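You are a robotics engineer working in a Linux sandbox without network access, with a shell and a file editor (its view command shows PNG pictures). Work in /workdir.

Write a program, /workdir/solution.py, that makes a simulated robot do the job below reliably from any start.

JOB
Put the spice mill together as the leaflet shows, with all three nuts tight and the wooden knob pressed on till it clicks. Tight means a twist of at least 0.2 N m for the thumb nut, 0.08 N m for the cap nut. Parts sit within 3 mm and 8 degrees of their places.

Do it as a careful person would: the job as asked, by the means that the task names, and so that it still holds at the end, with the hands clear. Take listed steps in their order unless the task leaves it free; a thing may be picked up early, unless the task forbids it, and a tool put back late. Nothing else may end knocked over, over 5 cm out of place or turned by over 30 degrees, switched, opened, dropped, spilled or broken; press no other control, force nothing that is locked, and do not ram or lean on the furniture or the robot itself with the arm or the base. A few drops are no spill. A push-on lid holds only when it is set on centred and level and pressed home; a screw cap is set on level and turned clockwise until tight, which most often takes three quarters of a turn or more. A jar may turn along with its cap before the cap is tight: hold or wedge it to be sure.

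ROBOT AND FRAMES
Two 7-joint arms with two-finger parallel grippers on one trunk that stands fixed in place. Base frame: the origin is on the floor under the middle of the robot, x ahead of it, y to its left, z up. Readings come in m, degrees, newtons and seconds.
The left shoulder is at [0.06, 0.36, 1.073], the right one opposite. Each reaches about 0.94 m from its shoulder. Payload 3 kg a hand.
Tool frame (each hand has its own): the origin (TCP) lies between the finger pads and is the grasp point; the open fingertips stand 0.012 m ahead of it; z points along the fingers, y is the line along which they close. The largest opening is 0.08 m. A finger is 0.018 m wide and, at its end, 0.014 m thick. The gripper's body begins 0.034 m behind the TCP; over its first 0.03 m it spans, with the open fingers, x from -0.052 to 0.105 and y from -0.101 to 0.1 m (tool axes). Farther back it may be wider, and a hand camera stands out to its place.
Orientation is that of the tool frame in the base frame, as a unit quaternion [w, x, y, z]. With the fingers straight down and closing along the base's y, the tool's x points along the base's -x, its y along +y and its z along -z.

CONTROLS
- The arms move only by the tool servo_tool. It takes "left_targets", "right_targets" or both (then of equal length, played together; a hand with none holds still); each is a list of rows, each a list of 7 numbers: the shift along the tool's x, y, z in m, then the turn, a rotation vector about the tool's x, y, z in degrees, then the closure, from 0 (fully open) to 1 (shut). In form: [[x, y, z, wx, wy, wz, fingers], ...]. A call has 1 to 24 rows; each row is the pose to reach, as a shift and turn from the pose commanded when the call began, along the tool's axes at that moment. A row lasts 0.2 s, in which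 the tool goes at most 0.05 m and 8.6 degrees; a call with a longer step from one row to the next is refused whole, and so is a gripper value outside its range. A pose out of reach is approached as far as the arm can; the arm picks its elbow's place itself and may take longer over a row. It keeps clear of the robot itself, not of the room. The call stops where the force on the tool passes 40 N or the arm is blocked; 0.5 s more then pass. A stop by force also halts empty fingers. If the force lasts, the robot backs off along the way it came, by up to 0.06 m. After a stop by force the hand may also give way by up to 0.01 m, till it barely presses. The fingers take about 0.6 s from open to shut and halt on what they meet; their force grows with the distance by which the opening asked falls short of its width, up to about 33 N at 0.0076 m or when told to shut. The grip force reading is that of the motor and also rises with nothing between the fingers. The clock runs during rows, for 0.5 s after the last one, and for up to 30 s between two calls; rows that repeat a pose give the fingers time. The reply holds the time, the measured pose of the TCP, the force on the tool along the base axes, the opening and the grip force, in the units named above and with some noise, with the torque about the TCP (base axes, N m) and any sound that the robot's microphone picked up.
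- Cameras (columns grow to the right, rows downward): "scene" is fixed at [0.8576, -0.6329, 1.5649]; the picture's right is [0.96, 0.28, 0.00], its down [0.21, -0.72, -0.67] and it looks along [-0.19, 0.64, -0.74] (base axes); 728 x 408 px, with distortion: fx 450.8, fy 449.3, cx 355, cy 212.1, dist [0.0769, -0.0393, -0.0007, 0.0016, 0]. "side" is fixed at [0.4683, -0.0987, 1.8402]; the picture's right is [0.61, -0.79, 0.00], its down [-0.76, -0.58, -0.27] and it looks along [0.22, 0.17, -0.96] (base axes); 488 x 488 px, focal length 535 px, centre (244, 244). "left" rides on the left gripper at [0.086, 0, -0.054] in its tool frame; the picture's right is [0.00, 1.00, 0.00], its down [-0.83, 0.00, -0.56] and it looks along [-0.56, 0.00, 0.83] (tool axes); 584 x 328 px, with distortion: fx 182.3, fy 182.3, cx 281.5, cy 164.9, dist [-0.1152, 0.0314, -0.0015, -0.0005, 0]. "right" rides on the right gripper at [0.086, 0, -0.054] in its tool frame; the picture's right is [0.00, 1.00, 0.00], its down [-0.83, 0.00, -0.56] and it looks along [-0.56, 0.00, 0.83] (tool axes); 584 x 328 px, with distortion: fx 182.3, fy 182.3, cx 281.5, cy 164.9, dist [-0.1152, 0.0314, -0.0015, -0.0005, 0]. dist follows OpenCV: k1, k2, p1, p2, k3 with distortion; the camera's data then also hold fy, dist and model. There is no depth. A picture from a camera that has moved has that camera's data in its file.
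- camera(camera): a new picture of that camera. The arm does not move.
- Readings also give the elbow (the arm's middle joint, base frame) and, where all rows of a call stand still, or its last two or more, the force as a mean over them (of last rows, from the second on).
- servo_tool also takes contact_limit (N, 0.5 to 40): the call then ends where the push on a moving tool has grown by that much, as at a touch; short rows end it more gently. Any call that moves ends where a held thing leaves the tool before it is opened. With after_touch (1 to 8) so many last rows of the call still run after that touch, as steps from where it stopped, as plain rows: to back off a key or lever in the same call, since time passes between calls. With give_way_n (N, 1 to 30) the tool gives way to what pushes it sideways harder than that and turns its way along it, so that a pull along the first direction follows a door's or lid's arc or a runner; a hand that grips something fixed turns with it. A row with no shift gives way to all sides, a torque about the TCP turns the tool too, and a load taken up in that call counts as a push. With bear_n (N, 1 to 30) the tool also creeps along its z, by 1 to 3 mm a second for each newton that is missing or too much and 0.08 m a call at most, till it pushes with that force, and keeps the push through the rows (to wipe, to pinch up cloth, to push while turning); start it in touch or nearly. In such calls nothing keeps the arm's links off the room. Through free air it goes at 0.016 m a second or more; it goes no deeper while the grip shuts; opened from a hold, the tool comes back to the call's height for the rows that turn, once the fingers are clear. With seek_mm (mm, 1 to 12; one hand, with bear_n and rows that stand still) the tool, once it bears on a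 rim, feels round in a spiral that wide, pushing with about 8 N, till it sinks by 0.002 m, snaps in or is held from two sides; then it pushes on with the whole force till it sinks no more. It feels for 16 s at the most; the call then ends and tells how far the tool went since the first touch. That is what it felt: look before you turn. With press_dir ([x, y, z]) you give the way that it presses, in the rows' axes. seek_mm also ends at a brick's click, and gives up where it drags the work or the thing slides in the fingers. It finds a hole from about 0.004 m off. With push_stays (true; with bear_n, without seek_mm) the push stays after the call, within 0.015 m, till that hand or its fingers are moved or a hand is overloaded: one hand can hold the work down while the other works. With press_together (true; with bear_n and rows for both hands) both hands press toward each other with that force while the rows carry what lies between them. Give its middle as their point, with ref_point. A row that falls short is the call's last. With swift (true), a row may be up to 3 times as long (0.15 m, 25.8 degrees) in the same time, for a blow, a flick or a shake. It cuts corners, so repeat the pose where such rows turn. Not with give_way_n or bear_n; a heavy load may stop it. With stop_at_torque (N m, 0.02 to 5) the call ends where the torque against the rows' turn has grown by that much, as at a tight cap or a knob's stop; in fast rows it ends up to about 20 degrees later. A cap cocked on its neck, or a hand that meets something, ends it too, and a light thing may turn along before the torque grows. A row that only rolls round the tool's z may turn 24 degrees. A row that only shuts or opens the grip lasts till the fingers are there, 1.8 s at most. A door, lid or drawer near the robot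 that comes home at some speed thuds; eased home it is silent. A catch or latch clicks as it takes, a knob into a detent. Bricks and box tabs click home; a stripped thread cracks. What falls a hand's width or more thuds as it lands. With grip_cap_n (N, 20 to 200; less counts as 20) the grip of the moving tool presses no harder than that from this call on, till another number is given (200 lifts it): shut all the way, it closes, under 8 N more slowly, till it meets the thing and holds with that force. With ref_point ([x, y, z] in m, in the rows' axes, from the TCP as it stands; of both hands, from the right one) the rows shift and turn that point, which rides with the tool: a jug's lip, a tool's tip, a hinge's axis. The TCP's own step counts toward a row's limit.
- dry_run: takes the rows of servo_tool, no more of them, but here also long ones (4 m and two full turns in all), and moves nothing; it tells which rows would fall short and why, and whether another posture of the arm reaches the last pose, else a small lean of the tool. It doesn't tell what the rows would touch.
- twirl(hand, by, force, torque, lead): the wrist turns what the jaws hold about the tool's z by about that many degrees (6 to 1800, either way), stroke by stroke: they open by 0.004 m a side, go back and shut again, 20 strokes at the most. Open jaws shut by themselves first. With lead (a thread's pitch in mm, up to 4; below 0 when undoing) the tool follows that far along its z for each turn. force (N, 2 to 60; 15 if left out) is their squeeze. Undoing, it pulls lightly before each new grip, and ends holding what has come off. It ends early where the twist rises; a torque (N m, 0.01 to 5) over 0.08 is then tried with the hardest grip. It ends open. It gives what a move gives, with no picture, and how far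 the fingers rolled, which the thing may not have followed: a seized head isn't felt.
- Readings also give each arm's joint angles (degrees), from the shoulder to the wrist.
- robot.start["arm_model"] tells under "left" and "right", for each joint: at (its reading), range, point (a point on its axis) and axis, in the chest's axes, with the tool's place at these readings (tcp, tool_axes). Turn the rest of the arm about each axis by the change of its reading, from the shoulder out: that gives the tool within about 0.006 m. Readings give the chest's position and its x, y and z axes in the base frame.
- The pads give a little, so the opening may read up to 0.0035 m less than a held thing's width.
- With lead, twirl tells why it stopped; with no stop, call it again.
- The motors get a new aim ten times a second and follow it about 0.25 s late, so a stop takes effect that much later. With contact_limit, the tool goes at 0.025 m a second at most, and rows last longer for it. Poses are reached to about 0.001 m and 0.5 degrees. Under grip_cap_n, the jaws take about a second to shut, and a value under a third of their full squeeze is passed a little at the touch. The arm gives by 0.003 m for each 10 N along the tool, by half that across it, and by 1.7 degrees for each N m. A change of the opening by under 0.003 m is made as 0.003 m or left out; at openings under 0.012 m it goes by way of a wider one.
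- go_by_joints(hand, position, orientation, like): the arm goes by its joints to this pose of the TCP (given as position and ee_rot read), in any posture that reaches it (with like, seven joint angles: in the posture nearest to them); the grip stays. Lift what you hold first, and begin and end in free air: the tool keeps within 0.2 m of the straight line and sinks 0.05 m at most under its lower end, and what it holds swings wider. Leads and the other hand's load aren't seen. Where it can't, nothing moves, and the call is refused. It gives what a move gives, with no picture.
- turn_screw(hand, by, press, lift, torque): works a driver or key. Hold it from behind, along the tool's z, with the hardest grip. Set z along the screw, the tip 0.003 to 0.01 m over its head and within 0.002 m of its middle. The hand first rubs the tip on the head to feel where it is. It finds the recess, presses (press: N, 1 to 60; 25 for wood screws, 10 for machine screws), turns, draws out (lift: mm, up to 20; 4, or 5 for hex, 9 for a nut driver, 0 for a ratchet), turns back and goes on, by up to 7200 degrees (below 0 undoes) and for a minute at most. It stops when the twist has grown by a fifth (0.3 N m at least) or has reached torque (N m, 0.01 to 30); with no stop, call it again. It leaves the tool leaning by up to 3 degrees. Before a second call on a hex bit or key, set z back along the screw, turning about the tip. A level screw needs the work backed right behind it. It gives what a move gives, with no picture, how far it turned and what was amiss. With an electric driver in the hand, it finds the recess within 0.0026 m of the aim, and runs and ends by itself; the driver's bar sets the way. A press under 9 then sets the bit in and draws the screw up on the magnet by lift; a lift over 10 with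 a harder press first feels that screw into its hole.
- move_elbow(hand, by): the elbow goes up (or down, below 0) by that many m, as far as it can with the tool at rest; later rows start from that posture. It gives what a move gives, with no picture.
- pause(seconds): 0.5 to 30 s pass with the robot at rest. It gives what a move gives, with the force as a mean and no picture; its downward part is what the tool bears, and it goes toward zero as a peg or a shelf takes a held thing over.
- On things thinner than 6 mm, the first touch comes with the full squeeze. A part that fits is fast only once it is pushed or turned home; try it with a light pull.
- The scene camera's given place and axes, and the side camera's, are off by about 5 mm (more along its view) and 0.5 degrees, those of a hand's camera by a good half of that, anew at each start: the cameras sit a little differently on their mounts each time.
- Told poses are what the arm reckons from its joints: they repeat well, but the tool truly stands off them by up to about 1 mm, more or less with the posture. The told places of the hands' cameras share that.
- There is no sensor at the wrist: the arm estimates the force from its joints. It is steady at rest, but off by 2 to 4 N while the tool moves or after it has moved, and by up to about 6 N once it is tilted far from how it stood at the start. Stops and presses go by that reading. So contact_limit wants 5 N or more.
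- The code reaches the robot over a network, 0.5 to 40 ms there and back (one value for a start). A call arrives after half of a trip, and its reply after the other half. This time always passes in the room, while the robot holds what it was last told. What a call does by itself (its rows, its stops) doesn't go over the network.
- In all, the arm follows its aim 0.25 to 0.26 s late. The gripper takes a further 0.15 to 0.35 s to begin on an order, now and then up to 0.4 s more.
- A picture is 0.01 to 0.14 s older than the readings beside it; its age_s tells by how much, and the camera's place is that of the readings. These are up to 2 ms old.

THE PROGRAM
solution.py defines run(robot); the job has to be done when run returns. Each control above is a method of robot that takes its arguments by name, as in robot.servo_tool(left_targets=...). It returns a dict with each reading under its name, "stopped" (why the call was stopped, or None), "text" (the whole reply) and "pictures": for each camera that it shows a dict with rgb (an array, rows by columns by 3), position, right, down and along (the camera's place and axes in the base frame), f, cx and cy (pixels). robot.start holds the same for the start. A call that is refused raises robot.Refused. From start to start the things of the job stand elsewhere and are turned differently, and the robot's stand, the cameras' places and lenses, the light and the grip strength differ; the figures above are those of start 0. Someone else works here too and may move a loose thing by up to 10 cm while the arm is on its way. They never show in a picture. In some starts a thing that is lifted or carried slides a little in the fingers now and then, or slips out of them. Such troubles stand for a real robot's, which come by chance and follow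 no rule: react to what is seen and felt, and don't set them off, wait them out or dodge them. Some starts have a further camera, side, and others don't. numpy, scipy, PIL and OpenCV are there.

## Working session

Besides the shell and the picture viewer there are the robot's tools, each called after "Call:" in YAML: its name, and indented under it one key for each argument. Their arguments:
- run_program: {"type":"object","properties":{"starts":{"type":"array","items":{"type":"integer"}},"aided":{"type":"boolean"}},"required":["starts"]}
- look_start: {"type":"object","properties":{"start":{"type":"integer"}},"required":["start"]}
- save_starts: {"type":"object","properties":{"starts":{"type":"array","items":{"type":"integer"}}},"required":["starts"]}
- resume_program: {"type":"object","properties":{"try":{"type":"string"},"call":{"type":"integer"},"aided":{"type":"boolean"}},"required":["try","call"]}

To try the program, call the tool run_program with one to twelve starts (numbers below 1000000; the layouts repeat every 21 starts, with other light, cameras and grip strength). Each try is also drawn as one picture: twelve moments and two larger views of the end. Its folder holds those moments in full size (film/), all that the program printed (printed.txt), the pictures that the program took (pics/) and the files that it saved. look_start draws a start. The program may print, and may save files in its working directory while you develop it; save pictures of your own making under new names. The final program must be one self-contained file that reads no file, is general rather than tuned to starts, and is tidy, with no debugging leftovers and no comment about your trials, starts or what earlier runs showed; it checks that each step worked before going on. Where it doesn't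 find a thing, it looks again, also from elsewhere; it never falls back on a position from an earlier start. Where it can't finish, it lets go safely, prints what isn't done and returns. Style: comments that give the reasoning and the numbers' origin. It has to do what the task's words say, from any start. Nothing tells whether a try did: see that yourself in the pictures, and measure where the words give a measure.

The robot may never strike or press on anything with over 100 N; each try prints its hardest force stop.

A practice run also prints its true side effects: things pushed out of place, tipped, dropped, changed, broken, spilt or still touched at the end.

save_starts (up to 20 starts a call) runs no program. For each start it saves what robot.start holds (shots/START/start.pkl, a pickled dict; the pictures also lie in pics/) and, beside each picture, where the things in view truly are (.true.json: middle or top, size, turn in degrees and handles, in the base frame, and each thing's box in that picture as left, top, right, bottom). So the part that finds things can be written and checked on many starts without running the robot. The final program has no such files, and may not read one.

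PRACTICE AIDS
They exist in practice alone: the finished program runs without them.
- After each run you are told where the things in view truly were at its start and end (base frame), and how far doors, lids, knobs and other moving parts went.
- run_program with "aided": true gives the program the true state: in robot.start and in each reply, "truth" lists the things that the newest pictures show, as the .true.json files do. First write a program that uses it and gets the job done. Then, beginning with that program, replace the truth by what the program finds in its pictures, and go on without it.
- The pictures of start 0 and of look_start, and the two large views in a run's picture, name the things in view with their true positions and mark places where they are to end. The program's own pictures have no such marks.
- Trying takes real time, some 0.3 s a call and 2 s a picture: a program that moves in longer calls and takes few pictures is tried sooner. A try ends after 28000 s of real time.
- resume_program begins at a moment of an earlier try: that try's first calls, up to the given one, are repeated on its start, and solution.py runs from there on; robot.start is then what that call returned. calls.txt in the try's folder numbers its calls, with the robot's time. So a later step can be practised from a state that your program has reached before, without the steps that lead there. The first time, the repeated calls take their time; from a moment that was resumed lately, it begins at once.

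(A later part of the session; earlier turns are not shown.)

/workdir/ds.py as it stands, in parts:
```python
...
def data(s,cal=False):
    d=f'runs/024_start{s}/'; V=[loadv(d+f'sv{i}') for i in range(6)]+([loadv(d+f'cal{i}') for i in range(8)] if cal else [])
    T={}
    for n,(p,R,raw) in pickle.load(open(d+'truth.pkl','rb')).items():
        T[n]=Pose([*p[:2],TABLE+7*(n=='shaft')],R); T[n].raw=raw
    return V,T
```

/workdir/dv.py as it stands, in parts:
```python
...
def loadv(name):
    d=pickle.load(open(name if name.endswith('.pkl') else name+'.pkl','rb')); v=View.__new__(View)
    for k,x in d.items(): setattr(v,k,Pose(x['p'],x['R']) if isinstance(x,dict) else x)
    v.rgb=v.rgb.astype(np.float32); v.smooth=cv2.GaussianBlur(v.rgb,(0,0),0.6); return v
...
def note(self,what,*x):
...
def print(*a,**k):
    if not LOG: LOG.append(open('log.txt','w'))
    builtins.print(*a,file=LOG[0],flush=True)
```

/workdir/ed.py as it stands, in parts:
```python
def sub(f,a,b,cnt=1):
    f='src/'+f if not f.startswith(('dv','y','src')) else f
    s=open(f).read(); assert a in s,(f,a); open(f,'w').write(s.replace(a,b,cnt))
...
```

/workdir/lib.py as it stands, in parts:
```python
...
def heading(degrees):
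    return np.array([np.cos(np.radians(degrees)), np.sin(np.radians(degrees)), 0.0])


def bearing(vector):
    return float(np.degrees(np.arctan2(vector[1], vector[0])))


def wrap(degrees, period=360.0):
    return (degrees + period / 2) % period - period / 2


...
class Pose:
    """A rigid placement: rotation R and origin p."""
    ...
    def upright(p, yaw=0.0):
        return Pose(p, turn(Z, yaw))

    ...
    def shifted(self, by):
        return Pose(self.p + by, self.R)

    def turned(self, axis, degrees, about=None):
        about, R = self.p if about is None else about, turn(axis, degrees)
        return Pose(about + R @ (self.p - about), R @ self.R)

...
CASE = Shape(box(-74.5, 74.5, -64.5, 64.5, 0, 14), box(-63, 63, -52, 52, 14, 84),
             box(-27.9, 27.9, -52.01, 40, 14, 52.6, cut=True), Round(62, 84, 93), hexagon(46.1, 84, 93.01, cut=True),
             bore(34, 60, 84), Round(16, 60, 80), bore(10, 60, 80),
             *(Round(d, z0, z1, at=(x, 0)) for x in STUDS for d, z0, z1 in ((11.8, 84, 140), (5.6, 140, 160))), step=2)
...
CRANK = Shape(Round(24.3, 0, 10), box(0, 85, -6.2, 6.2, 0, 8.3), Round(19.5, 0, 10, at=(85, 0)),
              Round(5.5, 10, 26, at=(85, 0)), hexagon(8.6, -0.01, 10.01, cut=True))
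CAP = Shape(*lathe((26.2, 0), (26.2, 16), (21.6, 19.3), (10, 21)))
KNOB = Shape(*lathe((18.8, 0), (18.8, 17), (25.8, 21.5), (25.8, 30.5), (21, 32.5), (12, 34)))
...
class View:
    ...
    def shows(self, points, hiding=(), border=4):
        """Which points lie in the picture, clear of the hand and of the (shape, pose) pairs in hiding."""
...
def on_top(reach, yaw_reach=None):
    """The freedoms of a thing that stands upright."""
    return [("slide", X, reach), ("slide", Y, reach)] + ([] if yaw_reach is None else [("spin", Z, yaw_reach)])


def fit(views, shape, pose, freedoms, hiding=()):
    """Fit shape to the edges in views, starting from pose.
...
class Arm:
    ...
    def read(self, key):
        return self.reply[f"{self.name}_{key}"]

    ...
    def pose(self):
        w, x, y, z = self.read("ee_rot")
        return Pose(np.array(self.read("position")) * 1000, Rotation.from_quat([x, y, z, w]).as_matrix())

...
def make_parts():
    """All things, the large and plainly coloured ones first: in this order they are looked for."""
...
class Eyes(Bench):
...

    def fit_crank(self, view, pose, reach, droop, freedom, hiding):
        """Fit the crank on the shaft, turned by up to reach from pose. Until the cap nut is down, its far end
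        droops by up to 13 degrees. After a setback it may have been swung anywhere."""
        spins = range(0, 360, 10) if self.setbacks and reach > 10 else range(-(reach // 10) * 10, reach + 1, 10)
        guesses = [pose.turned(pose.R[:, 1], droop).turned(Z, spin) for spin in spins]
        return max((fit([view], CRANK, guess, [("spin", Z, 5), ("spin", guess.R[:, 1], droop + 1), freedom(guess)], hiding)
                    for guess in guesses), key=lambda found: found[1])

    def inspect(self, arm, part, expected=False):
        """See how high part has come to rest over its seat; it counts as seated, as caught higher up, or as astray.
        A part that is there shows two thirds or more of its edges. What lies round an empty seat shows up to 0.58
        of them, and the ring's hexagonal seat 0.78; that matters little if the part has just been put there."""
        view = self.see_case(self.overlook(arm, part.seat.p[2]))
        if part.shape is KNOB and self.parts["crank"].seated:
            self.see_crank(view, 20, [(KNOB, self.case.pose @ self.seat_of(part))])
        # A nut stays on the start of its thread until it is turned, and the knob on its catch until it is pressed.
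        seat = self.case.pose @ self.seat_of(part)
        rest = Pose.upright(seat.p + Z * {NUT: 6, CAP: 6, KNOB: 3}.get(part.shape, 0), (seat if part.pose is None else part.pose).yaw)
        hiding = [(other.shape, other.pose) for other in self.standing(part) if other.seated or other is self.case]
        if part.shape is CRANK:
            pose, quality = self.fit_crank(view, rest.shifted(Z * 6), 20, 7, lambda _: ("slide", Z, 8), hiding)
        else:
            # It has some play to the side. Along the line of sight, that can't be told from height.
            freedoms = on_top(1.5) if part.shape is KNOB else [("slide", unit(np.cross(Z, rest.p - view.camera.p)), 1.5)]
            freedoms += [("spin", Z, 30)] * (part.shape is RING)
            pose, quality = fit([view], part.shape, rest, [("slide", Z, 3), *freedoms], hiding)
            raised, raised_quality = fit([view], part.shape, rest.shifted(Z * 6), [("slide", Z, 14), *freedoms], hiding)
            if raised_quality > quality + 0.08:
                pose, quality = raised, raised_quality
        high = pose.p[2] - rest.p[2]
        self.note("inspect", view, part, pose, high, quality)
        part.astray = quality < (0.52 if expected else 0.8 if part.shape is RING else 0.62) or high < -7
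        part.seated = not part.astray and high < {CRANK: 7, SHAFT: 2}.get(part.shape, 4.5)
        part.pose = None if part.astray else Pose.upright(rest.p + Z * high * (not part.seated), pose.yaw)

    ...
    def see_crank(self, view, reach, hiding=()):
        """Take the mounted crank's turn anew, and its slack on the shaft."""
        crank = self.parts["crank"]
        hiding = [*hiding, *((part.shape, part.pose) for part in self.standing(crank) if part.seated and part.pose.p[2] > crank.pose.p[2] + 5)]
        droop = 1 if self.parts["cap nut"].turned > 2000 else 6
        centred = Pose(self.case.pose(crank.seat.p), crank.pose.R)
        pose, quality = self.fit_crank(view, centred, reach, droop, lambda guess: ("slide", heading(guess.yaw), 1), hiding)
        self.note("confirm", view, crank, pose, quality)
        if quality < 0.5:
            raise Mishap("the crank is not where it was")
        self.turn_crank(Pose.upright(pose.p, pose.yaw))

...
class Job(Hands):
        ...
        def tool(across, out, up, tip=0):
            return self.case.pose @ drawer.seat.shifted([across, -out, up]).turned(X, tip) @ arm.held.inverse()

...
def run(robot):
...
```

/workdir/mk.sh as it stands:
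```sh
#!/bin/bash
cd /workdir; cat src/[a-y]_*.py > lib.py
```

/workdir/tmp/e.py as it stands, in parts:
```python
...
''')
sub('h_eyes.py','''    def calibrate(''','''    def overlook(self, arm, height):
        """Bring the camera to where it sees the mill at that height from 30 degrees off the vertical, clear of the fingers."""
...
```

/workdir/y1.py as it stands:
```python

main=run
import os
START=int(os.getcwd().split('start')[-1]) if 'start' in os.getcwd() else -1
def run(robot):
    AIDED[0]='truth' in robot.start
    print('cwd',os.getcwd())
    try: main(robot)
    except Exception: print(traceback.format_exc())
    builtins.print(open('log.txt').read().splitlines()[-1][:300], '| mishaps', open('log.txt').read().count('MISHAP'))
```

```bash
cd /workdir && cat src/j_job.py
```

```text
def spiral(step, rings):
    """Offsets round a point, nearest first."""
    return [heading(360 * (k + 0.5 * ring) / (6 * ring)) * step * ring for ring in range(1, rings + 1) for k in range(6 * ring)]


class Job(Hands):
    """The steps of the leaflet."""

    def draw_case(self):
        """Nuts are turned by the upright left hand, which reaches 795 mm from its shoulder. While a stud stands farther off,
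        slide the case nearer by the wall beside the drawer's slot: pulled higher up, it would tip."""
        def reach(shift):
            hovers = self.case.pose([[STUDS[0], 0, 216], [STUDS[1], 0, 216], [0, 0, 248]])
            return max(stretch(self.arms[0].shoulder, Pose(point + shift, pointing(0))) for point in hovers)

        for _ in range(3):
            if reach(0) < 714:
                return
            case, fixed = self.case.pose, cKDTree(self.cloud(self.case, *self.movable()))
            plate, out = case(CASE.skin[CASE.skin[:, 2] < 30]), -case.R[:, 1]
            shifts = (heading(way) * by for by in range(6, 130, 3) for way in (160, 170, 150, 180, 190, 200))
            shift = next((shift for shift in shifts if reach(shift) < 709 and fixed.query(plate + shift)[0].min() > 5), None)
            if shift is None:
                break
            # At these tilts the fingers get so far into the slot, under its upper edge.
            pinch = [case @ Pose([x, depth - 52, 30.7], pointing(90, tilt)) for x in (-45.4, 45.4) for tilt, depth in ((55, 8), (50, 6))]
            options = [(0, arm, 56, [tool, tool.shifted(shift), tool.shifted(shift + out * 30)]) for arm in self.arms for tool in pinch]
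            arm, _, grip = self.open_way(self.case, options, np.vstack([plate + shift * share for share in (0.3, 0.6, 1, 1.3)]), out)
            self.note("draw", arm, shift, 0, grip)
            arm.fingers(56)
            self.travel(arm, (case @ grip).shifted(out * 45 + Z * 20), case @ grip, (case @ grip).shifted(shift + out * 45))
            self.see_case(arm.look())
            grip = self.case.pose @ grip
            if arm.move(grip.shifted(out * 30), grip, step=5, contact_limit=7):
                # The case takes 14 N or more to slide, and lags by the arm's give. A slight lift takes some weight off it.
                arm.fingers(0)
                if arm.move(grip.shifted(Z * 1.5), step=1, contact_limit=15):
                    arm.move(grip.shifted(shift + 5 * unit(shift) + Z * 1.5), step=2, contact_limit=33)
                arm.fingers(56)
                self.note("drawn", arm, shift, arm.pose.p - grip.p)
                self.move_case(self.case.pose.shifted((arm.pose.p - grip.p) * [1, 1, 0] - 2 * unit(shift)))
            arm.withdraw(out * 30)
            arm.withdraw(out * 15 + Z * 20)
            self.see_case(self.overlook(arm, 60), 12)
        if reach(0) >= 714:
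            raise Mishap("the case stands too far off")

    def gauge(self, arm, level):
        """Find how far the shaft has slid down in the fingers, which pictures show poorly: stand it on the point level."""
        tool = Pose(level, (arm.pose @ arm.held).R) @ arm.held.inverse()
        above = tool.shifted(Z * 45)
        arm.move(arm.pose.shifted(Z * (above.p[2] - arm.pose.p[2])), above, step=5, contact_limit=10)
        slid = self.lower(arm, tool)
        self.note("gauge", arm, slid)
        arm.held = arm.pose.inverse() @ (arm.pose @ arm.held).shifted(-Z * slid)
        arm.move(arm.pose.shifted(Z * 30))

    def feel_in(self, arm, goal, level=None):
        """Lower the held part to goal. Where it catches, try again a little to the side or, if it is keyed, turned.
        With level, a flat place near by, first make sure that it has not just slid in the fingers."""
        part = arm.load
        tool = goal.shifted(Z * part.short) @ arm.held.inverse()
        lift = 13 if part.shape is KNOB else 2  # the crank's end springs back up
        rings = 5 if part.taken_from.lean > 12 else 3  # a shaft that was taken from the table may lean in the fingers
        over, lowest, trials = part.entry + 2 - part.short - lift, np.inf, [(np.zeros(3), 0)]
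        for _ in range(100):
            offset, spin = trials.pop(0)
            aim = tool.turned(Z, spin, goal.p).shifted(offset)
            arm.settle(aim.shifted(Z * (over + lift)), 0.5)
            over = self.lower(arm, aim)
            self.note("insert", arm, part, over + part.short, offset, spin)
            if part.shape is KNOB and offset.any() and over < -1.7:
                break  # the crank doesn't hold it back: it has gone down beside the pin
            if over < 0.6 * (part.ledge - part.short):
                return
            if level is not None:
                self.gauge(arm, level)
                return self.feel_in(arm, goal)
            if over < lowest - 3:
                # The fits leave half a millimetre all round, which steps of 0.9 mm can't miss.
                keyed = part.shape in (CONE, CRANK) and over + part.short < part.ledge + 6
                lowest, trials = over, [(offset, spin + by) for by in (10, -10, 20, -20, 30) if keyed] + [(offset + by, spin) for by in spiral(0.9, rings)]
            arm.move(arm.pose.shifted(Z * lift))
            if not trials:
                break
        raise Mishap(f"the {part.name} does not go onto its place")

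    def mount(self, part):
        """Bring part down the shaft, a stud or the crank's pin to its seat."""
        if part.seated:
            return
        goal = self.case.pose @ self.seat_of(part)
        if part.shape is CRANK:
            goal = min((goal.turned(Z, spin) for spin in (0, -60, 60)), key=lambda goal: self.fence(goal)[0])
        plan = self.fetch(part, goal.shifted(Z * part.short))
        arm = plan.arm
        tool = plan.goal @ arm.held.inverse()
        hover = tool.shifted(Z * (part.entry + 8 - part.short))
        self.travel(arm, hover.shifted(Z * 16), tool)
        arm.move(hover, step=5, contact_limit=7)
        self.sight(arm)
        # Of all the turns at which the part fits, take the nearest to how it is held.
        seat = self.case.pose @ self.seat_of(part)
        spin = (arm.pose @ arm.held).yaw - seat.yaw
        self.feel_in(arm, seat.turned(Z, spin - wrap(spin, 60 if part.shape is CRANK else part.period)),
                     self.case.pose([0, -41, 84]) if part.shape is SHAFT else None)
        self.release(arm)
        self.inspect(arm, part, expected=True)
        if not part.seated:
            raise Mishap(f"the {part.name} is not down on its place")
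        if part.shape is CONE:
            self.parts["shaft"].pose = Pose.upright(self.parts["shaft"].pose.p, part.pose.yaw)

    def slide_in(self, drawer):
        """Slide the drawer most of the way into its slot."""
        def tool(across, out, up, tip=0):
            return self.case.pose @ drawer.seat.shifted([across, -out, up]).turned(X, tip) @ arm.held.inverse()

        if drawer.seated:
            return
        case = self.case.pose
        lane = np.vstack([(case @ drawer.seat.shifted(-Y * out))(DRAWER.skin) for out in (120, 92, 52)])
        self.clear_way(lane, drawer)
        arm = self.fetch(drawer, case @ drawer.seat.shifted(-Y * 14), -case.R[:, 1], lane).arm
        self.travel(arm, tool(0, 90, 12), tool(0, 90, 0), tool(0, 0, 0))
        self.sight(arm)
        # The slot is hardly 1.5 mm higher than the drawer, so its far end, tipped down by a degree, rides in on the base plate.
        for across, up in ((0, 0), (0.9, 0), (-0.9, 0), (0, -1), (0, 1), (1.8, 0), (-1.8, 0), (1, -1), (-1, -1), (1, 1), (-1, 1), (0, 2), (0, -2)):
            arm.settle(tool(across, 86, up + 0.8, -1), 0.5)
            entered = arm.move(tool(across, 72, up + 0.8, -1), step=2.5, contact_limit=6)
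            self.note("slide", arm, drawer, entered, across, up)
            if arm.lost:
                raise Mishap("the drawer was lost")
            # The fingers stand 10 mm ahead of the drawer's front panel, so they let go 14 mm out.
            for _ in range(3 * entered):
                if arm.move(tool(across, 14, up + 0.2), step=4, contact_limit=7):
                    break
            self.note("slid", arm, drawer, (self.case.pose @ drawer.seat).inverse()((arm.pose @ arm.held).p))
            if flat(arm.pose.p - tool(across, 14, 0).p) < 20:
                drawer.seated = True
                return self.release(arm, -case.R[:, 1], 40)
        arm.move(tool(0, 90, 2), step=4, contact_limit=10)
        raise Mishap("the drawer does not go into its slot")

    def push_home(self, drawer):
        """Push the drawer's front panel, on both sides of its knob, until the case stops it."""
        into, touch = self.case.pose.R[:, 1], drawer.seat @ Pose([0, -25.5, 36], pointing(90, 45))
        arm = min(self.arms, key=lambda arm: strain(arm, self.case.pose @ touch) + 5 * (arm not in self.working))
        arm.fingers(36)
        self.travel(arm, (self.case.pose @ touch).shifted(-into * 50), self.case.pose @ touch)
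        self.see_case(arm.look())
        home = self.case.pose @ touch
        for _ in range(3):
            arm.move(home.shifted(into * 3), step=3, contact_limit=6)
            out = (home.p - arm.pose.p) @ into
            self.note("pushed", arm, drawer, out)
            arm.move(arm.pose.shifted(-into * 8))
            if out < 1.5:
                break
        drawer.pose = (self.case.pose @ drawer.seat).shifted(-into * max(out, 0))
        arm.withdraw(-into * 20)
        if out > 2.5:
            raise Mishap("the drawer is not home")

    def over_nut(self, nut, toward, alone=True):
        """Bring the upright left hand's open fingers round nut, with the camera toward that bearing."""
        arm = self.arms[0]
        arm.fingers(36)
        tool = Pose(nut.pose([0, 0, 17]), pointing(toward))
        (self.travel if alone else self.go)(arm, tool.shifted(Z * 43), tool)
        self.see_case(arm.look())
        self.confirm(arm, nut, 2.5)
        tool = Pose(nut.pose([0, 0, 17]), tool.R)
        if not arm.move(tool, step=5, contact_limit=7):
            raise Mishap(f"the fingers did not get round the {nut.name}")
        arm.settle(tool, 0.4)
        return arm

    def run_down(self, arm, nut, least, stroke):
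        """Turn nut down its thread, 6 turns of 1 mm, until the twist has twice in a row passed least (N m)."""
        upright, stops, begun = arm.pose.R, 0, nut.turned
        while stops < 2 or nut.turned < 1800:
            if stops > 3 or nut.turned > max(begun, 2160) + 2400:
                raise Mishap(f"the {nut.name} does not come tight")
            # A third more than least is asked, and a tenth more if the grip or the crank's hexagon won't bear that.
            # While the nut runs freely a light squeeze does, which drags the mill about less.
            arm.reply = self.robot.twirl(hand=arm.name, by=float(np.clip(2050 - nut.turned, 90, stroke)), lead=1.0,
                                         force=15 if nut.turned < 2000 else 60, torque=least * (1.35 if nut.turned < 3300 else 1.1))
            self.note("twirl", arm, nut.turned)
            stops = stops + 1 if "torque asked" in str(arm.reply["stopped"]) else 0
            nut.turned += max(arm.reply.get("fingers rolled", 0), 10)
            nut.pose = Pose([*nut.pose.p[:2], TABLE + nut.seat.p[2] + max(6 - nut.turned / 360, 0)])
            arm.move(Pose(nut.pose([0, 0, 17]), upright), contact_limit=10)
        arm.withdraw(Z * 45)

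    def tighten_thumb_nut(self, nut):
        self.run_down(self.over_nut(nut, bearing(nut.pose.p - self.arms[0].shoulder) + 130), nut, 0.2, 900)

    def fence(self, crank):
        """The cost and the pose of the right hand round the end of a crank at that pose. Its wrist bends best
        at 45 degrees to the line from its shoulder, and up to 24 degrees off the crank its fingertips clear the bar."""
        shoulder = self.arms[1].shoulder
        poses = {skew: Pose.upright(crank([85, 0, -2]), crank.yaw + skew) @ Pose(X * 5, pointing(0, -55)) for skew in range(-24, 25, 4)}
        return min(((abs(wrap(pose.yaw - bearing(shoulder - crank.p) - 45)) / 5 + abs(skew) / 10 + max(stretch(shoulder, pose) - 690, 0), pose)
                    for skew, pose in poses.items()), key=lambda option: option[0])

    def tighten_cap_nut(self, cap):
        """The shaft would turn along with the cap nut, so the right hand has the crank's end between its fingers.
        It comes from the side and low: until the cap nut is down, that end hangs by up to 19 mm."""
        right, crank = self.arms[1], self.parts["crank"]
        right.fingers(70)
        self.find_crank(right)
        fence = self.fence(crank.pose)[1]
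        out = heading(fence.yaw)
        self.travel(right, fence.shifted(out * 25 + Z * 40), fence)
        if not right.move(fence, step=5, contact_limit=7):
            raise Mishap("the fingers did not get round the crank")
        right.fingers(26)
        self.note("fenced", right)
        self.working = list(self.arms)
        # Strokes of a quarter turn keep the two hands' cameras apart.
        self.run_down(self.over_nut(cap, fence.yaw + 225, alone=False), cap, 0.08, 90)
        right.fingers(50)
        right.withdraw(out * 40)

    def aim(self, crank):
        """Carry the crank's end, by its pin or its knob, round until it points along the bridge, as on the leaflet."""
        def grasped(hold, by=0.0):
            return crank.pose.turned(Z, by) @ hold.tool

        knob = self.parts["knob"]
        self.find_crank(self.working[0])
        by, cloud = wrap(self.case.pose.yaw - crank.pose.yaw), self.cloud(crank, knob)
        width, height = (25.8, 41) if knob.seated else (5.9, 27)
        holds = [hold for toward in ALL_ROUND for hold in pinches(width, (85, 0, height), (35, 25), [0], toward)]
        cost, arm, hold = min(((hold.cost + max(effort(arm, grasped(hold, angle), width + 16, cloud) for angle in (0, by / 2, by)), arm, hold)
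                               for arm in self.arms for hold in holds), key=lambda option: option[0])
        self.note("aim", arm, by, cost)
        if cost == np.inf:
            raise Mishap("no hand can get at the crank")
        for tolerance in (1.3, 1.3, 2, 4):  # 1.3 degrees are 2 mm at the knob
            arm.fingers(width + 16)
            self.travel(arm, grasped(hold).shifted(Z * 35), grasped(hold), grasped(hold, by))
            self.see_crank(self.see_case(arm.look()), 5)
            by = wrap(self.case.pose.yaw - crank.pose.yaw)
            self.note("aim", by)
            if abs(by) < tolerance:
                return
            if not arm.move(grasped(hold), step=5, contact_limit=7):
                raise Mishap("the fingers did not get round the crank's end")
            arm.fingers(0)
            # The shaft lags by the 10 degrees of slack in the crank's hexagon; going past the mark and back lines it up too.
            stops = [0, by - 10, by + 10, by] if abs(by) > 6 else [0, by]
            arm.play([grasped(hold, angle) for a, b in zip(stops, stops[1:]) for angle in np.linspace(a, b, int(abs(b - a) / 3) + 2)[1:]], contact_limit=15)
            arm.settle(grasped(hold, by), 0.4)
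            self.turn_crank(crank.pose.turned(Z, wrap(arm.winding(arm.pose) - arm.winding(grasped(hold)))))
            self.note("aimed", arm)
            arm.fingers(width + 16)
            arm.withdraw(Z * 35)
        raise Mishap("the crank does not stay where it is turned")

    def set_knob(self, knob):
        """Turn the crank to its place and put the knob on. The knob and its shadow hide the pin, so that is measured beforehand."""
        if knob.pose is not None and not self.over_seat(knob):
            self.aim(self.parts["crank"])
        self.arms[0].heard = self.arms[1].heard = ""
        self.mount(knob)

    def press(self, knob):
        """Press on the knob's top with the shut fingertips until it clicks; in a grip it would slide first."""
        crank, arm = self.parts["crank"], self.arms[1]
        arm.fingers(0)
        self.find_crank(arm)
        # The tilted fingertips' lowest edge lies along the crank, because the knob's top leans out by 6 mm as the crank gives.
        touch, outward = on_edge(knob.pose([0, 0, 38]), pointing(crank.pose.yaw + 90, 25)), crank.pose.R[:, 0]
        self.travel(arm, touch.shifted(Z * 15), touch)
        arm.move(touch.shifted(Z * 2), step=5, contact_limit=7)
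        way = [touch.shifted(outward * min(depth / 2, 6) - Z * depth) for depth in range(0, 34, 2)]
        for force in (22, 30, 34):
            if not any("snap" in each.heard for each in self.arms):
                arm.play(way, contact_limit=force)
                self.note("press", arm, arm.pose.p - touch.p)
                arm.move(way[6], touch.shifted(Z * 2), step=3)
        arm.withdraw(Z * 30)
        if not any("snap" in each.heard for each in self.arms):
            raise Mishap("the knob did not click")

    def let_go(self):
        """Put back what is held, take note of what was lost, and lift the open hands."""
        for arm in list(self.working):
            arm.reply = self.robot.pause(seconds=0.5)
            part = arm.load
            if part and not arm.lost:
                if part.shape is SHAFT and part.taken_from.lean < 12:
                    self.travel(arm, part.taken_from.shifted(Z * 50) @ arm.held.inverse())
                    self.confirm(arm, self.parts["holder"], 8)
                    self.feel_in(arm, Pose(self.parts["holder"].pose([0, 0, 7]), part.taken_from.R), self.parts["holder"].pose([18, 0, 26]))
                    self.release(arm)
                else:
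                    self.set_down(arm, part.taken_from)
                part.astray = True
                continue
            if part:
                arm.load, part.pose, part.astray = None, arm.pose @ arm.held, True
                if not self.over_seat(part):
                    part.pose = None
            arm.fingers(arm.width + 8)
            if arm.pose.p[2] < 1000:
                arm.withdraw(Z * 45)

    def attempt(self, step, *things):
        """Do a step. After a mishap, look the table over anew and try again."""
        self.arms[0].stalls = self.arms[1].stalls = 0
        for self.setbacks in range(8):
            try:
                if self.setbacks:
                    self.let_go()
                if self.setbacks or self.ground is None:
                    self.survey()
                step(*things)
                return True
            except (Mishap, self.robot.Refused, ValueError) as mishap:
                self.note("mishap", mishap)
                print(f"setback: {mishap}")
        return False

    def steps(self):
        """What is to be done, in the leaflet's order: a description, a method and its arguments."""
        part = self.parts
        yield "bring the case within reach", self.draw_case
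        yield "slide the drawer in", self.slide_in, part["drawer"]
        yield "push the drawer home", self.push_home, part["drawer"]
        for name in ("shaft", "cone", "ring", "hopper", "bridge", "bush", "thumb nut", "second thumb nut"):
            yield f"mount the {name}", self.mount, part[name]
        for name in ("second thumb nut", "thumb nut"):
            yield f"tighten the {name}", self.tighten_thumb_nut, part[name]
        for name in ("spacer", "crank", "cap nut"):
            yield f"mount the {name}", self.mount, part[name]
        yield "tighten the cap nut", self.tighten_cap_nut, part["cap nut"]
        yield "set the knob on", self.set_knob, part["knob"]
        yield "press the knob home", self.press, part["knob"]
        yield "turn the crank along the bridge", self.aim, part["crank"]

    def finish(self):
        """Leave with empty hands, clear of the table."""
        for _ in range(3):
            try:
                self.let_go()
                return [self.park(arm) for arm in list(self.working)]
            except (Mishap, self.robot.Refused) as mishap:
                print(f"setback: {mishap}")


def run(robot):
    job = Job(robot)
    steps = list(job.steps())
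    while steps and job.attempt(*steps[0][1:]):
        job.note("done", steps[0])
        steps.pop(0)
    job.finish()
    print("not done: " + "; ".join(step[0] for step in steps) if steps else "the spice mill is put together")
```

```bash
cd /workdir && ls runs | tail -13 && tail -32 runs/042_start174/log.txt | cut -c1-220 && cat t43.py
```

```text
041_start167
042_start159
042_start162
042_start166
042_start168
042_start169
042_start170
042_start171
042_start172
042_start173
042_start174
042_start175
042_start176
  #228 confirm knob moved [-0.5  0.2] 0.0 lean 0 q 0.95
  #229 confirm knob moved [-0.1  0.2] 0.0 lean 0 q 0.95
  #230 confirm knob moved [0. 0.] 0.0 lean 0 q 0.87
  grasped t=1412 p=[ 778.5 -281.8  773.2] F=[-0.1 -0.9 -1.8] Mz=0.10 w=24.6 g=34.1   25.8
  #232 sight knob moved [0.5 1.1 0. ] 0.0 q 0.80 | slid [1.1 1.1 1.4] q 0.80 w=24.6
  case [ 0.13 -0.24  0.  ] -0.08 0.93
  insert t=1428 p=[776.8   1.8 950.4] F=[-1.1 -4.7  3.3] Mz=0.14 w=24.6 g=33.8   knob -4.8 [0. 0. 0.] 0
  case [ 0.23 -0.14  0.  ] 0.2 0.88
  #236 confirm crank moved [-0.  -1.3] 1.9 lean 3 q 0.92
  #237 inspect knob high -1.3 lean 0 q 0.84
DONE set the knob on t=1435
    truth knob [778.   3. 920.] tilt 2 | in case [ 85.   1. 180.] 11
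  case [-0.23  0.37  0.  ] 0.04 0.88
  #240 confirm crank moved [0.  0.7] -0.8 lean 1 q 0.90
  press t=1444 p=[783.5  -3.6 961.3] F=[-0.7 -3.6  1.4] Mz=0.15 w=0.0 g=26.0  the force on the tool changed by as much as was a {'heard': 'snap'} [  1.54  -6.79 -13.38]
DONE press the knob home t=1448
    truth knob [776.   3. 919.] tilt 2 | in case [ 85.  -1. 179.] 11
  case [-0.04 -0.04  0.  ] -0.09 0.89
  #244 confirm crank moved [-0.   0.7] -0.9 lean 1 q 0.90
  aim t=1394 p=[ 609.6  430.  1092.1] F=[-0.1 -0.3  0.4] Mz=-0.01 w=36.1 g=0.1   -0.45 0.19
  case [ 0.43 -0.06  0.  ] -0.02 0.92
  #247 confirm crank moved [-0.  -0.5] 1.2 lean 5 q 0.72
  aim -1.68
  aimed t=1469 p=[776.8   3.3 953.1] F=[ 0.2 -1.7 -0.5] Mz=0.09 w=24.9 g=34.0  
  case [-0.    0.24  0.  ] 0.13 0.95
  #251 confirm crank moved [-0.  -1.9] 0.7 lean 6 q 0.71
  aim -0.43
DONE turn the crank along the bridge t=1473
    truth crank [778.2  87.9 909. ] tilt 2 | in case [1.00e-01 1.20e+00 1.69e+02] -3
    truth shaft [777.  88. 800.] tilt 1 | in case [ 0.  0. 60.] -63
    truth cone [777.  89. 824.] tilt 1 | in case [-1.  0. 84.] -3
the spice mill is put together
import sys,glob
exec(open('lib.py').read()); exec(open('dv.py').read().split('import builtins')[0])
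P=make_parts()
TR={168:.1,169:.3,170:-2.3,171:.2,172:-2.4,173:.1,174:-3,175:-1,176:-1.5,159:-.3,162:.7,166:-.5}
for s,t in TR.items():
    d=f'runs/042_start{s}'; f=sorted(glob.glob(d+'/v*_confirm_crank.pkl'))[-1]; v=loadv(f); K=Pose(v.meta[1],v.meta[2])
    m=loadv(sorted(glob.glob(d+'/v*_sight_knob.pkl'))[-1]).meta; C=Pose(m[3],m[4])
    hid=[(P[n].shape,C@P[n].seat) for n in('hopper','bridge','thumb nut','second thumb nut','spacer','cap nut')]+[(CRANK,K),(KNOB,K@Pose([85,0,10]))]
    C,qc=fit([v],CASE,C,on_top(3,1.5),hid)
    k,q=fit([v],KNOB,K@Pose([85,0,8]),on_top(3))
    c,q2=fit([v],CAP,C@P['cap nut'].seat,on_top(2))
    b,q3=fit([v],BRIDGE,C@P['bridge'].seat,on_top(1.5,2),hid[2:])
    print(s,'true',t,'crank',round(wrap(K.yaw-C.yaw)*1.48,1),'knob',C.inverse()(k.p)[:2].round(1),round(q,2),'cap',C.inverse()(c.p)[:2].round(1),round(q2,2),'bridge',C.inverse()(b.p)[:2].round(1),round(wrap(b.yaw-C.yaw),1),round(q3,2),'qc',round(qc,2),'view',round(wrap(bearing(v.tool.R[:,0])-C.yaw)))
    if s==174: overlay(v,[(CASE,C),(CRANK,K),(KNOB,k)],'o',2)
```

```bash
cd /workdir && cat > t44.py <<'E'
import sys,glob,re
exec(open('lib.py').read()); exec(open('dv.py').read().split('import builtins')[0])
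P=make_parts()
for d in sorted(glob.glob('runs/04[012]_start*')):
    L=open(d+'/log.txt').read()
    if 'DONE turn the crank' not in L: continue
    tail=L.split('DONE turn the crank')[1]
    m=re.search(r'truth crank .* tilt (\d+) \| in case \[(.*)\] (-?\d+)',tail)
    if not m: continue
    cy=float(m.group(2).split()[1]); ang=int(m.group(3))
    f=sorted(glob.glob(d+'/v*_confirm_crank.pkl'))[-1]; v=loadv(f); K=Pose(v.meta[1],v.meta[2])
    mm=loadv(sorted(glob.glob(d+'/v*_sight_knob.pkl'))[-1]).meta; C=Pose(mm[3],mm[4])
    hid=[(P[n].shape,C@P[n].seat) for n in('hopper','bridge','thumb nut','second thumb nut','spacer','cap nut')]+[(CRANK,K),(KNOB,K@Pose([85,0,10]))]
    C,qc=fit([v],CASE,C,on_top(3,1.5),hid)
    h=[(CAP,C@P['cap nut'].seat),(KNOB,Pose.upright(K.p,K.yaw)@Pose([85,0,10]))]
    out=[]
    for droop in (0,1,2,3):
        g=Pose.upright(C([0,0,172]),K.yaw); g=g.turned(g.R[:,1],droop)
        k,q=fit([v],CRANK,g,[('spin',Z,5),('slide',heading(g.yaw),1)],h)
        out.append(f"{wrap(k.yaw-C.yaw):5.1f}({q:.2f})")
    print(d[5:],'true',ang,cy,'tilt',m.group(1),'| was',round(wrap(K.yaw-C.yaw),1),'lean',round(K.lean),'|',*out,'view',round(wrap(bearing(v.tool.R[:,0])-C.yaw)))
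E
python3 t44.py; ls runs/042_start174 | grep -v pkl
```

```text
040_start138 true -1 1.1 tilt 2 | was -0.3 lean 4 |   0.3(0.76)   0.2(0.78)  -0.0(0.79)  -0.2(0.79) view 90
040_start145 true -1 0.1 tilt 2 | was 0.1 lean 3 |  -0.7(0.87)  -0.8(0.84)  -1.1(0.84)  -1.4(0.86) view 69
040_start147 true -1 -0.5 tilt 2 | was -0.7 lean 2 |  -1.3(0.72)  -1.7(0.72)  -2.0(0.77)  -2.2(0.74) view 99
040_start148 true -1 -0.1 tilt 2 | was -0.6 lean 1 |  -0.7(0.71)  -0.9(0.70)  -1.1(0.72)  -1.3(0.73) view 89
040_start149 true 1 -0.3 tilt 2 | was 0.7 lean 1 |   0.9(0.82)   0.7(0.88)   0.5(0.88)   0.3(0.92) view 111
040_start150 true -1 1.4 tilt 2 | was 0.5 lean 1 |   0.3(0.83)   0.1(0.84)  -0.1(0.84)  -0.3(0.83) view 112
040_start151 true -2 1.0 tilt 2 | was -0.9 lean 3 |  -0.3(0.83)  -0.5(0.84)  -0.7(0.82)  -0.9(0.83) view 70
040_start153 true 2 -1.2 tilt 1 | was 1.7 lean 1 |   1.2(0.71)   1.1(0.68)   0.2(0.93)   0.5(0.70) view 90
040_start154 true 0 0.7 tilt 2 | was 0.3 lean 0 |   0.5(0.73)  -0.1(0.83)   0.0(0.71)  -0.3(0.72) view 100
040_start155 true 0 -0.1 tilt 2 | was 0.4 lean 5 |  -0.9(0.70)  -1.1(0.68)  -1.5(0.73)  -2.2(0.82) view 102
041_start156 true -1 0.0 tilt 2 | was 0.0 lean 1 |  -0.2(0.87)  -0.4(0.90)  -0.6(0.88)  -0.8(0.87) view 70
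041_start157 true -1 0.0 tilt 2 | was 0.8 lean 4 |  -0.1(0.83)  -0.2(0.77)  -0.5(0.78)  -0.7(0.79) view 70
041_start158 true -1 1.2 tilt 2 | was -0.6 lean 0 |  -0.7(0.85)  -0.9(0.84)  -1.1(0.84)  -1.3(0.83) view 101
041_start160 true -1 1.5 tilt 2 | was -0.8 lean 7 |   0.7(0.85)   0.5(0.84)   0.3(0.83)   0.0(0.83) view 120
041_start161 true -1 0.6 tilt 2 | was -1.0 lean 5 |   0.1(0.83)  -0.2(0.83)  -0.4(0.86)  -0.6(0.87) view 100
041_start163 true -1 0.8 tilt 2 | was -0.7 lean 1 |  -0.5(0.97)  -0.7(0.96)  -0.8(0.96)  -1.0(0.90) view 51
041_start164 true 1 0.7 tilt 1 | was -0.4 lean 5 |   0.6(0.79)   0.4(0.78)   0.8(0.67)  -0.0(0.81) view 101
041_start165 true 2 0.1 tilt 1 | was 1.2 lean 5 |   2.3(0.84)   1.8(0.79)   1.7(0.80)   1.4(0.77) view 100
041_start167 true 0 2.1 tilt 2 | was 0.9 lean 2 |   0.5(0.81)   0.2(0.80)   0.0(0.81)  -0.2(0.80) view 102
042_start159 true 0 -0.5 tilt 2 | was 0.7 lean 4 |  -0.7(0.66)  -0.9(0.67)  -1.1(0.66)  -1.4(0.66) view 91
042_start162 true 0 0.9 tilt 2 | was 0.9 lean 1 |   1.2(0.84)   1.0(0.86)   0.8(0.86)   0.6(0.86) view 70
042_start166 true -1 0.3 tilt 2 | was -0.4 lean 2 |  -0.8(0.91)  -1.1(0.88)  -1.4(0.85)  -1.7(0.78) view 69
042_start168 true -1 0.7 tilt 2 | was 0.1 lean 2 |   0.5(0.82)   0.3(0.83)   0.1(0.84)  -0.1(0.82) view 100
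042_start169 true 1 -0.7 tilt 1 | was 0.0 lean 1 |  -0.1(0.79)  -0.3(0.78)  -0.5(0.76)  -0.7(0.76) view 90
042_start170 true -2 0.3 tilt 2 | was -1.2 lean 2 |  -0.8(0.84)  -1.0(0.84)  -1.2(0.84)  -1.5(0.84) view 109
042_start171 true 0 -0.3 tilt 2 | was 1.1 lean 2 |   0.7(0.73)   0.4(0.74)   0.1(0.73)  -0.1(0.74) view 112
042_start172 true -2 -0.0 tilt 1 | was -0.7 lean 2 |  -1.2(0.80)  -1.4(0.82)  -1.6(0.82)  -1.8(0.82) view 69
042_start173 true 0 0.8 tilt 2 | was 0.9 lean 2 |   0.5(0.94)   0.4(0.95)   0.1(0.94)   0.0(0.92) view 51
042_start174 true -3 1.2 tilt 2 | was 0.4 lean 6 |  -1.1(0.73)  -1.3(0.73)  -1.6(0.72)  -1.8(0.73) view 90
042_start175 true -1 0.2 tilt 2 | was -1.3 lean 1 |  -1.6(0.73)  -2.7(0.90)  -2.6(0.76)  -2.5(0.71) view 100
042_start176 true 0 -1.1 tilt 1 | was -0.2 lean 0 |  -0.1(0.67)  -0.3(0.67)  -0.5(0.66)  -0.8(0.66) view 90
calls.txt
film
film.png
log.txt
pics
printed.txt
solution.py
```

```bash
cd /workdir && cat ed.py && cat > e_.py <<'E'
from ed import *
sub('h_eyes.py','''    def fit_crank(self, view, pose, reach, droop, freedom, hiding):
        """Fit the crank on the shaft, turned by up to reach from pose. Until the cap nut is down, its far end
        droops by up to 13 degrees. After a setback it may have been swung anywhere."""
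        spins = range(0, 360, 10) if self.setbacks and reach > 10 else range(-(reach // 10) * 10, reach + 1, 10)
        guesses = [pose.turned(pose.R[:, 1], droop).turned(Z, spin) for spin in spins]
        return max((fit([view], CRANK, guess, [("spin", Z, 5), ("spin", guess.R[:, 1], droop + 1), freedom(guess)], hiding)
                    for guess in guesses), key=lambda found: found[1])
''','''    def fit_crank(self, view, pose, reach, freedom, hiding):
        """Fit the crank on the shaft, turned by up to reach from pose. Its far end droops by 1.5 degrees under the
        tight cap nut, and by up to 13 before. After a setback it may have been swung anywhere."""
        loose = self.parts["cap nut"].turned < 2000
        spins = range(0, 360, 10) if self.setbacks and reach > 10 else range(-(reach // 10) * 10, reach + 1, 10)
        guesses = [pose.turned(pose.R[:, 1], 6.5 if loose else 1.5).turned(Z, spin) for spin in spins]
        return max((fit([view], CRANK, guess, [("spin", Z, 5), *[("spin", guess.R[:, 1], 7.5)] * loose, freedom(guess)], hiding)
                    for guess in guesses), key=lambda found: found[1])
''')
sub('h_eyes.py','''rest.shifted(Z * 6), 20, 7, lambda''','''rest.shifted(Z * 6), 20, lambda''')
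sub('h_eyes.py','''        droop = 1 if self.parts["cap nut"].turned > 2000 else 6
''','')
sub('h_eyes.py','''centred, reach, droop, lambda''','''centred, reach, lambda''')
sub('j_job.py','''for tolerance in (1.3, 1.3, 2, 4):  # 1.3 degrees are 2 mm at the knob''','''for tolerance in (1, 1.3, 2, 4):  # a degree is 1.5 mm at the knob''')
E
python3 e_.py && ./mk.sh && cat > t45.py <<'E'
# see_crank with the fixed droop on all saved views after the cap nut was tightened
import sys,glob,re
exec(open('lib.py').read()); exec(open('dv.py').read().split('import builtins')[0])
P=make_parts()
for d in sorted(glob.glob('runs/042_start*')):
    L=open(d+'/log.txt').read()
    tail=L.split('DONE tighten the cap nut')[1]
    mm=loadv(sorted(glob.glob(d+'/v*_sight_knob.pkl'))[-1]).meta; C0=Pose(mm[3],mm[4])
    ns=int(re.findall(r'#(\d+) sight knob',tail)[-1]); out=[]
    for n,q0 in re.findall(r'#(\d+) confirm crank .* q ([\d.]+)',tail):
        v=loadv(f'{d}/v{int(n):03d}_confirm_crank.pkl'); K=Pose(v.meta[1],v.meta[2]); kn=[(KNOB,Pose.upright(K.p,K.yaw)@Pose([85,0,10]))]*(int(n)>ns)
        hid=[(P[n].shape,C0@P[n].seat) for n in('hopper','bridge','thumb nut','second thumb nut','spacer','cap nut')]+[(CRANK,K)]+kn
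        C,qc=fit([v],CASE,C0,on_top(3,1.5),hid)
        g=Pose.upright(C([0,0,172]),K.yaw); g=g.turned(g.R[:,1],1.5)
        k,q=fit([v],CRANK,g,[('spin',Z,5),('slide',heading(g.yaw),1)],[(CAP,C@P['cap nut'].seat)]+kn)
        out.append(f"{'K' if kn else '-'}{wrap(k.yaw-K.yaw):4.1f} l{K.lean:.0f} {q0}>{q:.2f}")
    print(d[5:],' | '.join(out))
E
python3 t45.py
```

```text
def sub(f,a,b,cnt=1):
    f='src/'+f if not f.startswith(('dv','y','src')) else f
    s=open(f).read(); assert a in s,(f,a); open(f,'w').write(s.replace(a,b,cnt))
def between(f,a,b,new):
    f='src/'+f if not f.startswith(('dv','y','src')) else f
    s=open(f).read(); i=s.index(a); j=s.index(b,i+1) if b else len(s); open(f,'w').write(s[:i]+new+s[j:])
042_start159 --0.3 l2 0.66>0.69 | - 0.2 l2 0.72>0.72 | - 0.1 l2 0.75>0.75 | - 0.2 l1 0.90>0.90 | --0.1 l1 0.84>0.83 | K 0.3 l1 0.97>0.98 | K 0.7 l0 0.94>0.97 | K-0.0 l2 0.97>1.00 | K-1.7 l4 0.70>0.67
042_start162 --0.4 l2 0.87>0.86 | --0.1 l1 0.83>0.83 | --0.2 l1 0.87>0.85 | --0.0 l1 0.81>0.80 | K 0.9 l0 0.90>0.92 | K 1.0 l1 0.88>0.85 | K 0.6 l0 0.97>0.93 | K-0.0 l1 0.87>0.86
042_start166 - 0.1 l1 0.92>0.91 | --0.4 l0 0.75>0.75 | --0.1 l1 0.73>0.75 | K-0.1 l2 0.96>0.96 | K 0.5 l1 0.93>1.00 | K 0.0 l1 0.96>0.97 | K-0.8 l2 0.92>0.83
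042_start168 - 0.3 l1 0.76>0.76 | --0.2 l1 0.76>0.78 | - 0.2 l2 0.76>0.78 | K-0.5 l2 0.94>0.95 | K-0.5 l2 0.93>0.94 | K 0.6 l1 0.89>0.87 | K 0.5 l4 0.87>0.84 | K 0.0 l2 0.83>0.83
042_start169 - 0.3 l1 0.93>0.92 | --0.5 l0 0.75>0.75 | --0.3 l0 0.78>0.80 | K 0.4 l0 0.98>0.98 | K 1.4 l1 0.92>0.98 | K 0.6 l1 0.97>0.98 | K 0.6 l3 0.71>0.73 | K-0.4 l1 0.80>0.76
042_start170 - 0.6 l0 0.60>0.64 | - 0.0 l1 0.72>0.73 | --0.2 l1 0.79>0.80 | K 0.2 l1 0.81>0.83 | K 0.2 l1 0.72>0.78 | K 0.7 l0 0.85>0.85 | K 0.1 l2 0.81>0.84
042_start171 - 0.2 l1 0.94>0.94 | --0.2 l1 0.79>0.79 | --0.2 l1 0.78>0.79 | K-1.3 l4 0.88>0.85 | K-1.4 l4 0.89>0.88 | K-0.8 l3 0.97>0.96 | K-0.8 l2 0.71>0.74
042_start172 - 0.1 l2 0.89>0.89 | --0.3 l0 0.78>0.78 | - 0.0 l1 0.76>0.76 | K 0.1 l1 0.99>0.99 | K 0.3 l1 0.95>1.00 | K 0.7 l0 0.98>0.97 | K-0.8 l2 0.79>0.82
042_start173 --0.1 l2 0.84>0.84 | - 0.2 l2 0.73>0.75 | --0.0 l1 0.78>0.77 | K-0.2 l2 0.95>0.92 | K 0.8 l0 0.97>0.95 | K 0.4 l1 0.96>0.96 | K-0.6 l2 0.94>0.94
042_start174 --1.0 l3 0.80>0.77 | --0.1 l1 0.81>0.83 | K-0.6 l3 0.92>0.93 | K 0.1 l1 0.90>0.93 | K 0.2 l1 0.90>0.90 | K-2.0 l5 0.72>0.81 | K-1.8 l6 0.71>0.77
042_start175 --0.4 l2 0.86>0.87 | - 0.1 l2 0.78>0.77 | - 0.3 l2 0.76>0.75 | K 0.1 l2 0.98>0.94 | K 0.5 l1 0.96>0.96 | K 0.0 l2 0.98>0.98 | K-1.4 l1 0.70>0.84
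042_start176 - 0.2 l1 0.92>0.91 | --0.1 l1 0.78>0.79 | - 0.2 l2 0.78>0.78 | K-0.5 l2 0.94>0.93 | K-0.3 l2 0.95>0.94 | K-0.3 l2 0.97>0.97 | K-0.5 l1 0.63>0.70 | K-0.2 l0 0.63>0.66
```

```bash
cd /workdir && cat > head.txt <<'E'
"""Puts the spice mill together as its leaflet shows.

The hands' cameras are calibrated on the mill's case, and every part is found by its colour and by fitting the edges
of a small solid model. Grips are planned against those models. A part is looked at before it is grasped, while it
hangs over its place and after it has been let go, and is lowered by feel. When a step fails, the table is looked
over anew, what has fallen is set upright, and the step is tried again.

The parts' sizes and seats were measured in pictures; those of the hand and the arm come from the robot's data.
"""
E
cat > final.py <<'E'
import re,subprocess,ast
subprocess.run('./mk.sh')
s=open('lib.py').read()
s=''.join(l for l in s.splitlines(True) if not re.match(r'\s*(self|job)\.note\(',l))
assert 'note(' not in s
s=open('head.txt').read()+'\n'+s
ast.parse(s)
open('final_solution.py','w').write(s)
# unused locals / names
tree=ast.parse(s)
for f in ast.walk(tree):
    if isinstance(f,ast.FunctionDef):
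        st={n.id for n in ast.walk(f) if isinstance(n,ast.Name) and isinstance(n.ctx,ast.Store)}|{a.arg for a in f.args.args}
        ld={n.id for n in ast.walk(f) if isinstance(n,ast.Name) and isinstance(n.ctx,ast.Load)}
        u=st-ld-{'_','self'}
        if u: print('unused in',f.name,u)
names=[n.name for n in ast.walk(tree) if isinstance(n,(ast.FunctionDef,ast.ClassDef))]+[t.id for n in tree.body if isinstance(n,ast.Assign) for tt in n.targets for t in ast.walk(tt) if isinstance(t,ast.Name)]+[a.asname or a.name for n in tree.body if isinstance(n,(ast.Import,ast.ImportFrom)) for a in n.names]
for n in set(names):
    if len(re.findall(r'\b'+n+r'\b',s))<2 and not n.startswith('__'): print('once',n)
attrs={n.attr for n in ast.walk(tree) if isinstance(n,ast.Attribute) and isinstance(n.ctx,ast.Store)}-{n.attr for n in ast.walk(tree) if isinstance(n,ast.Attribute) and isinstance(n.ctx,ast.Load)}
print('attrs never read',attrs, len(s.splitlines()),'lines, longest',max(map(len,s.splitlines())))
E
python3 final.py; cp -r src src_043; cat lib.py dv.py y1.py > solution.py
```

```text
unused in outlines {'eye', 'step'}
attrs never read {'radius'} 2035 lines, longest 160
```

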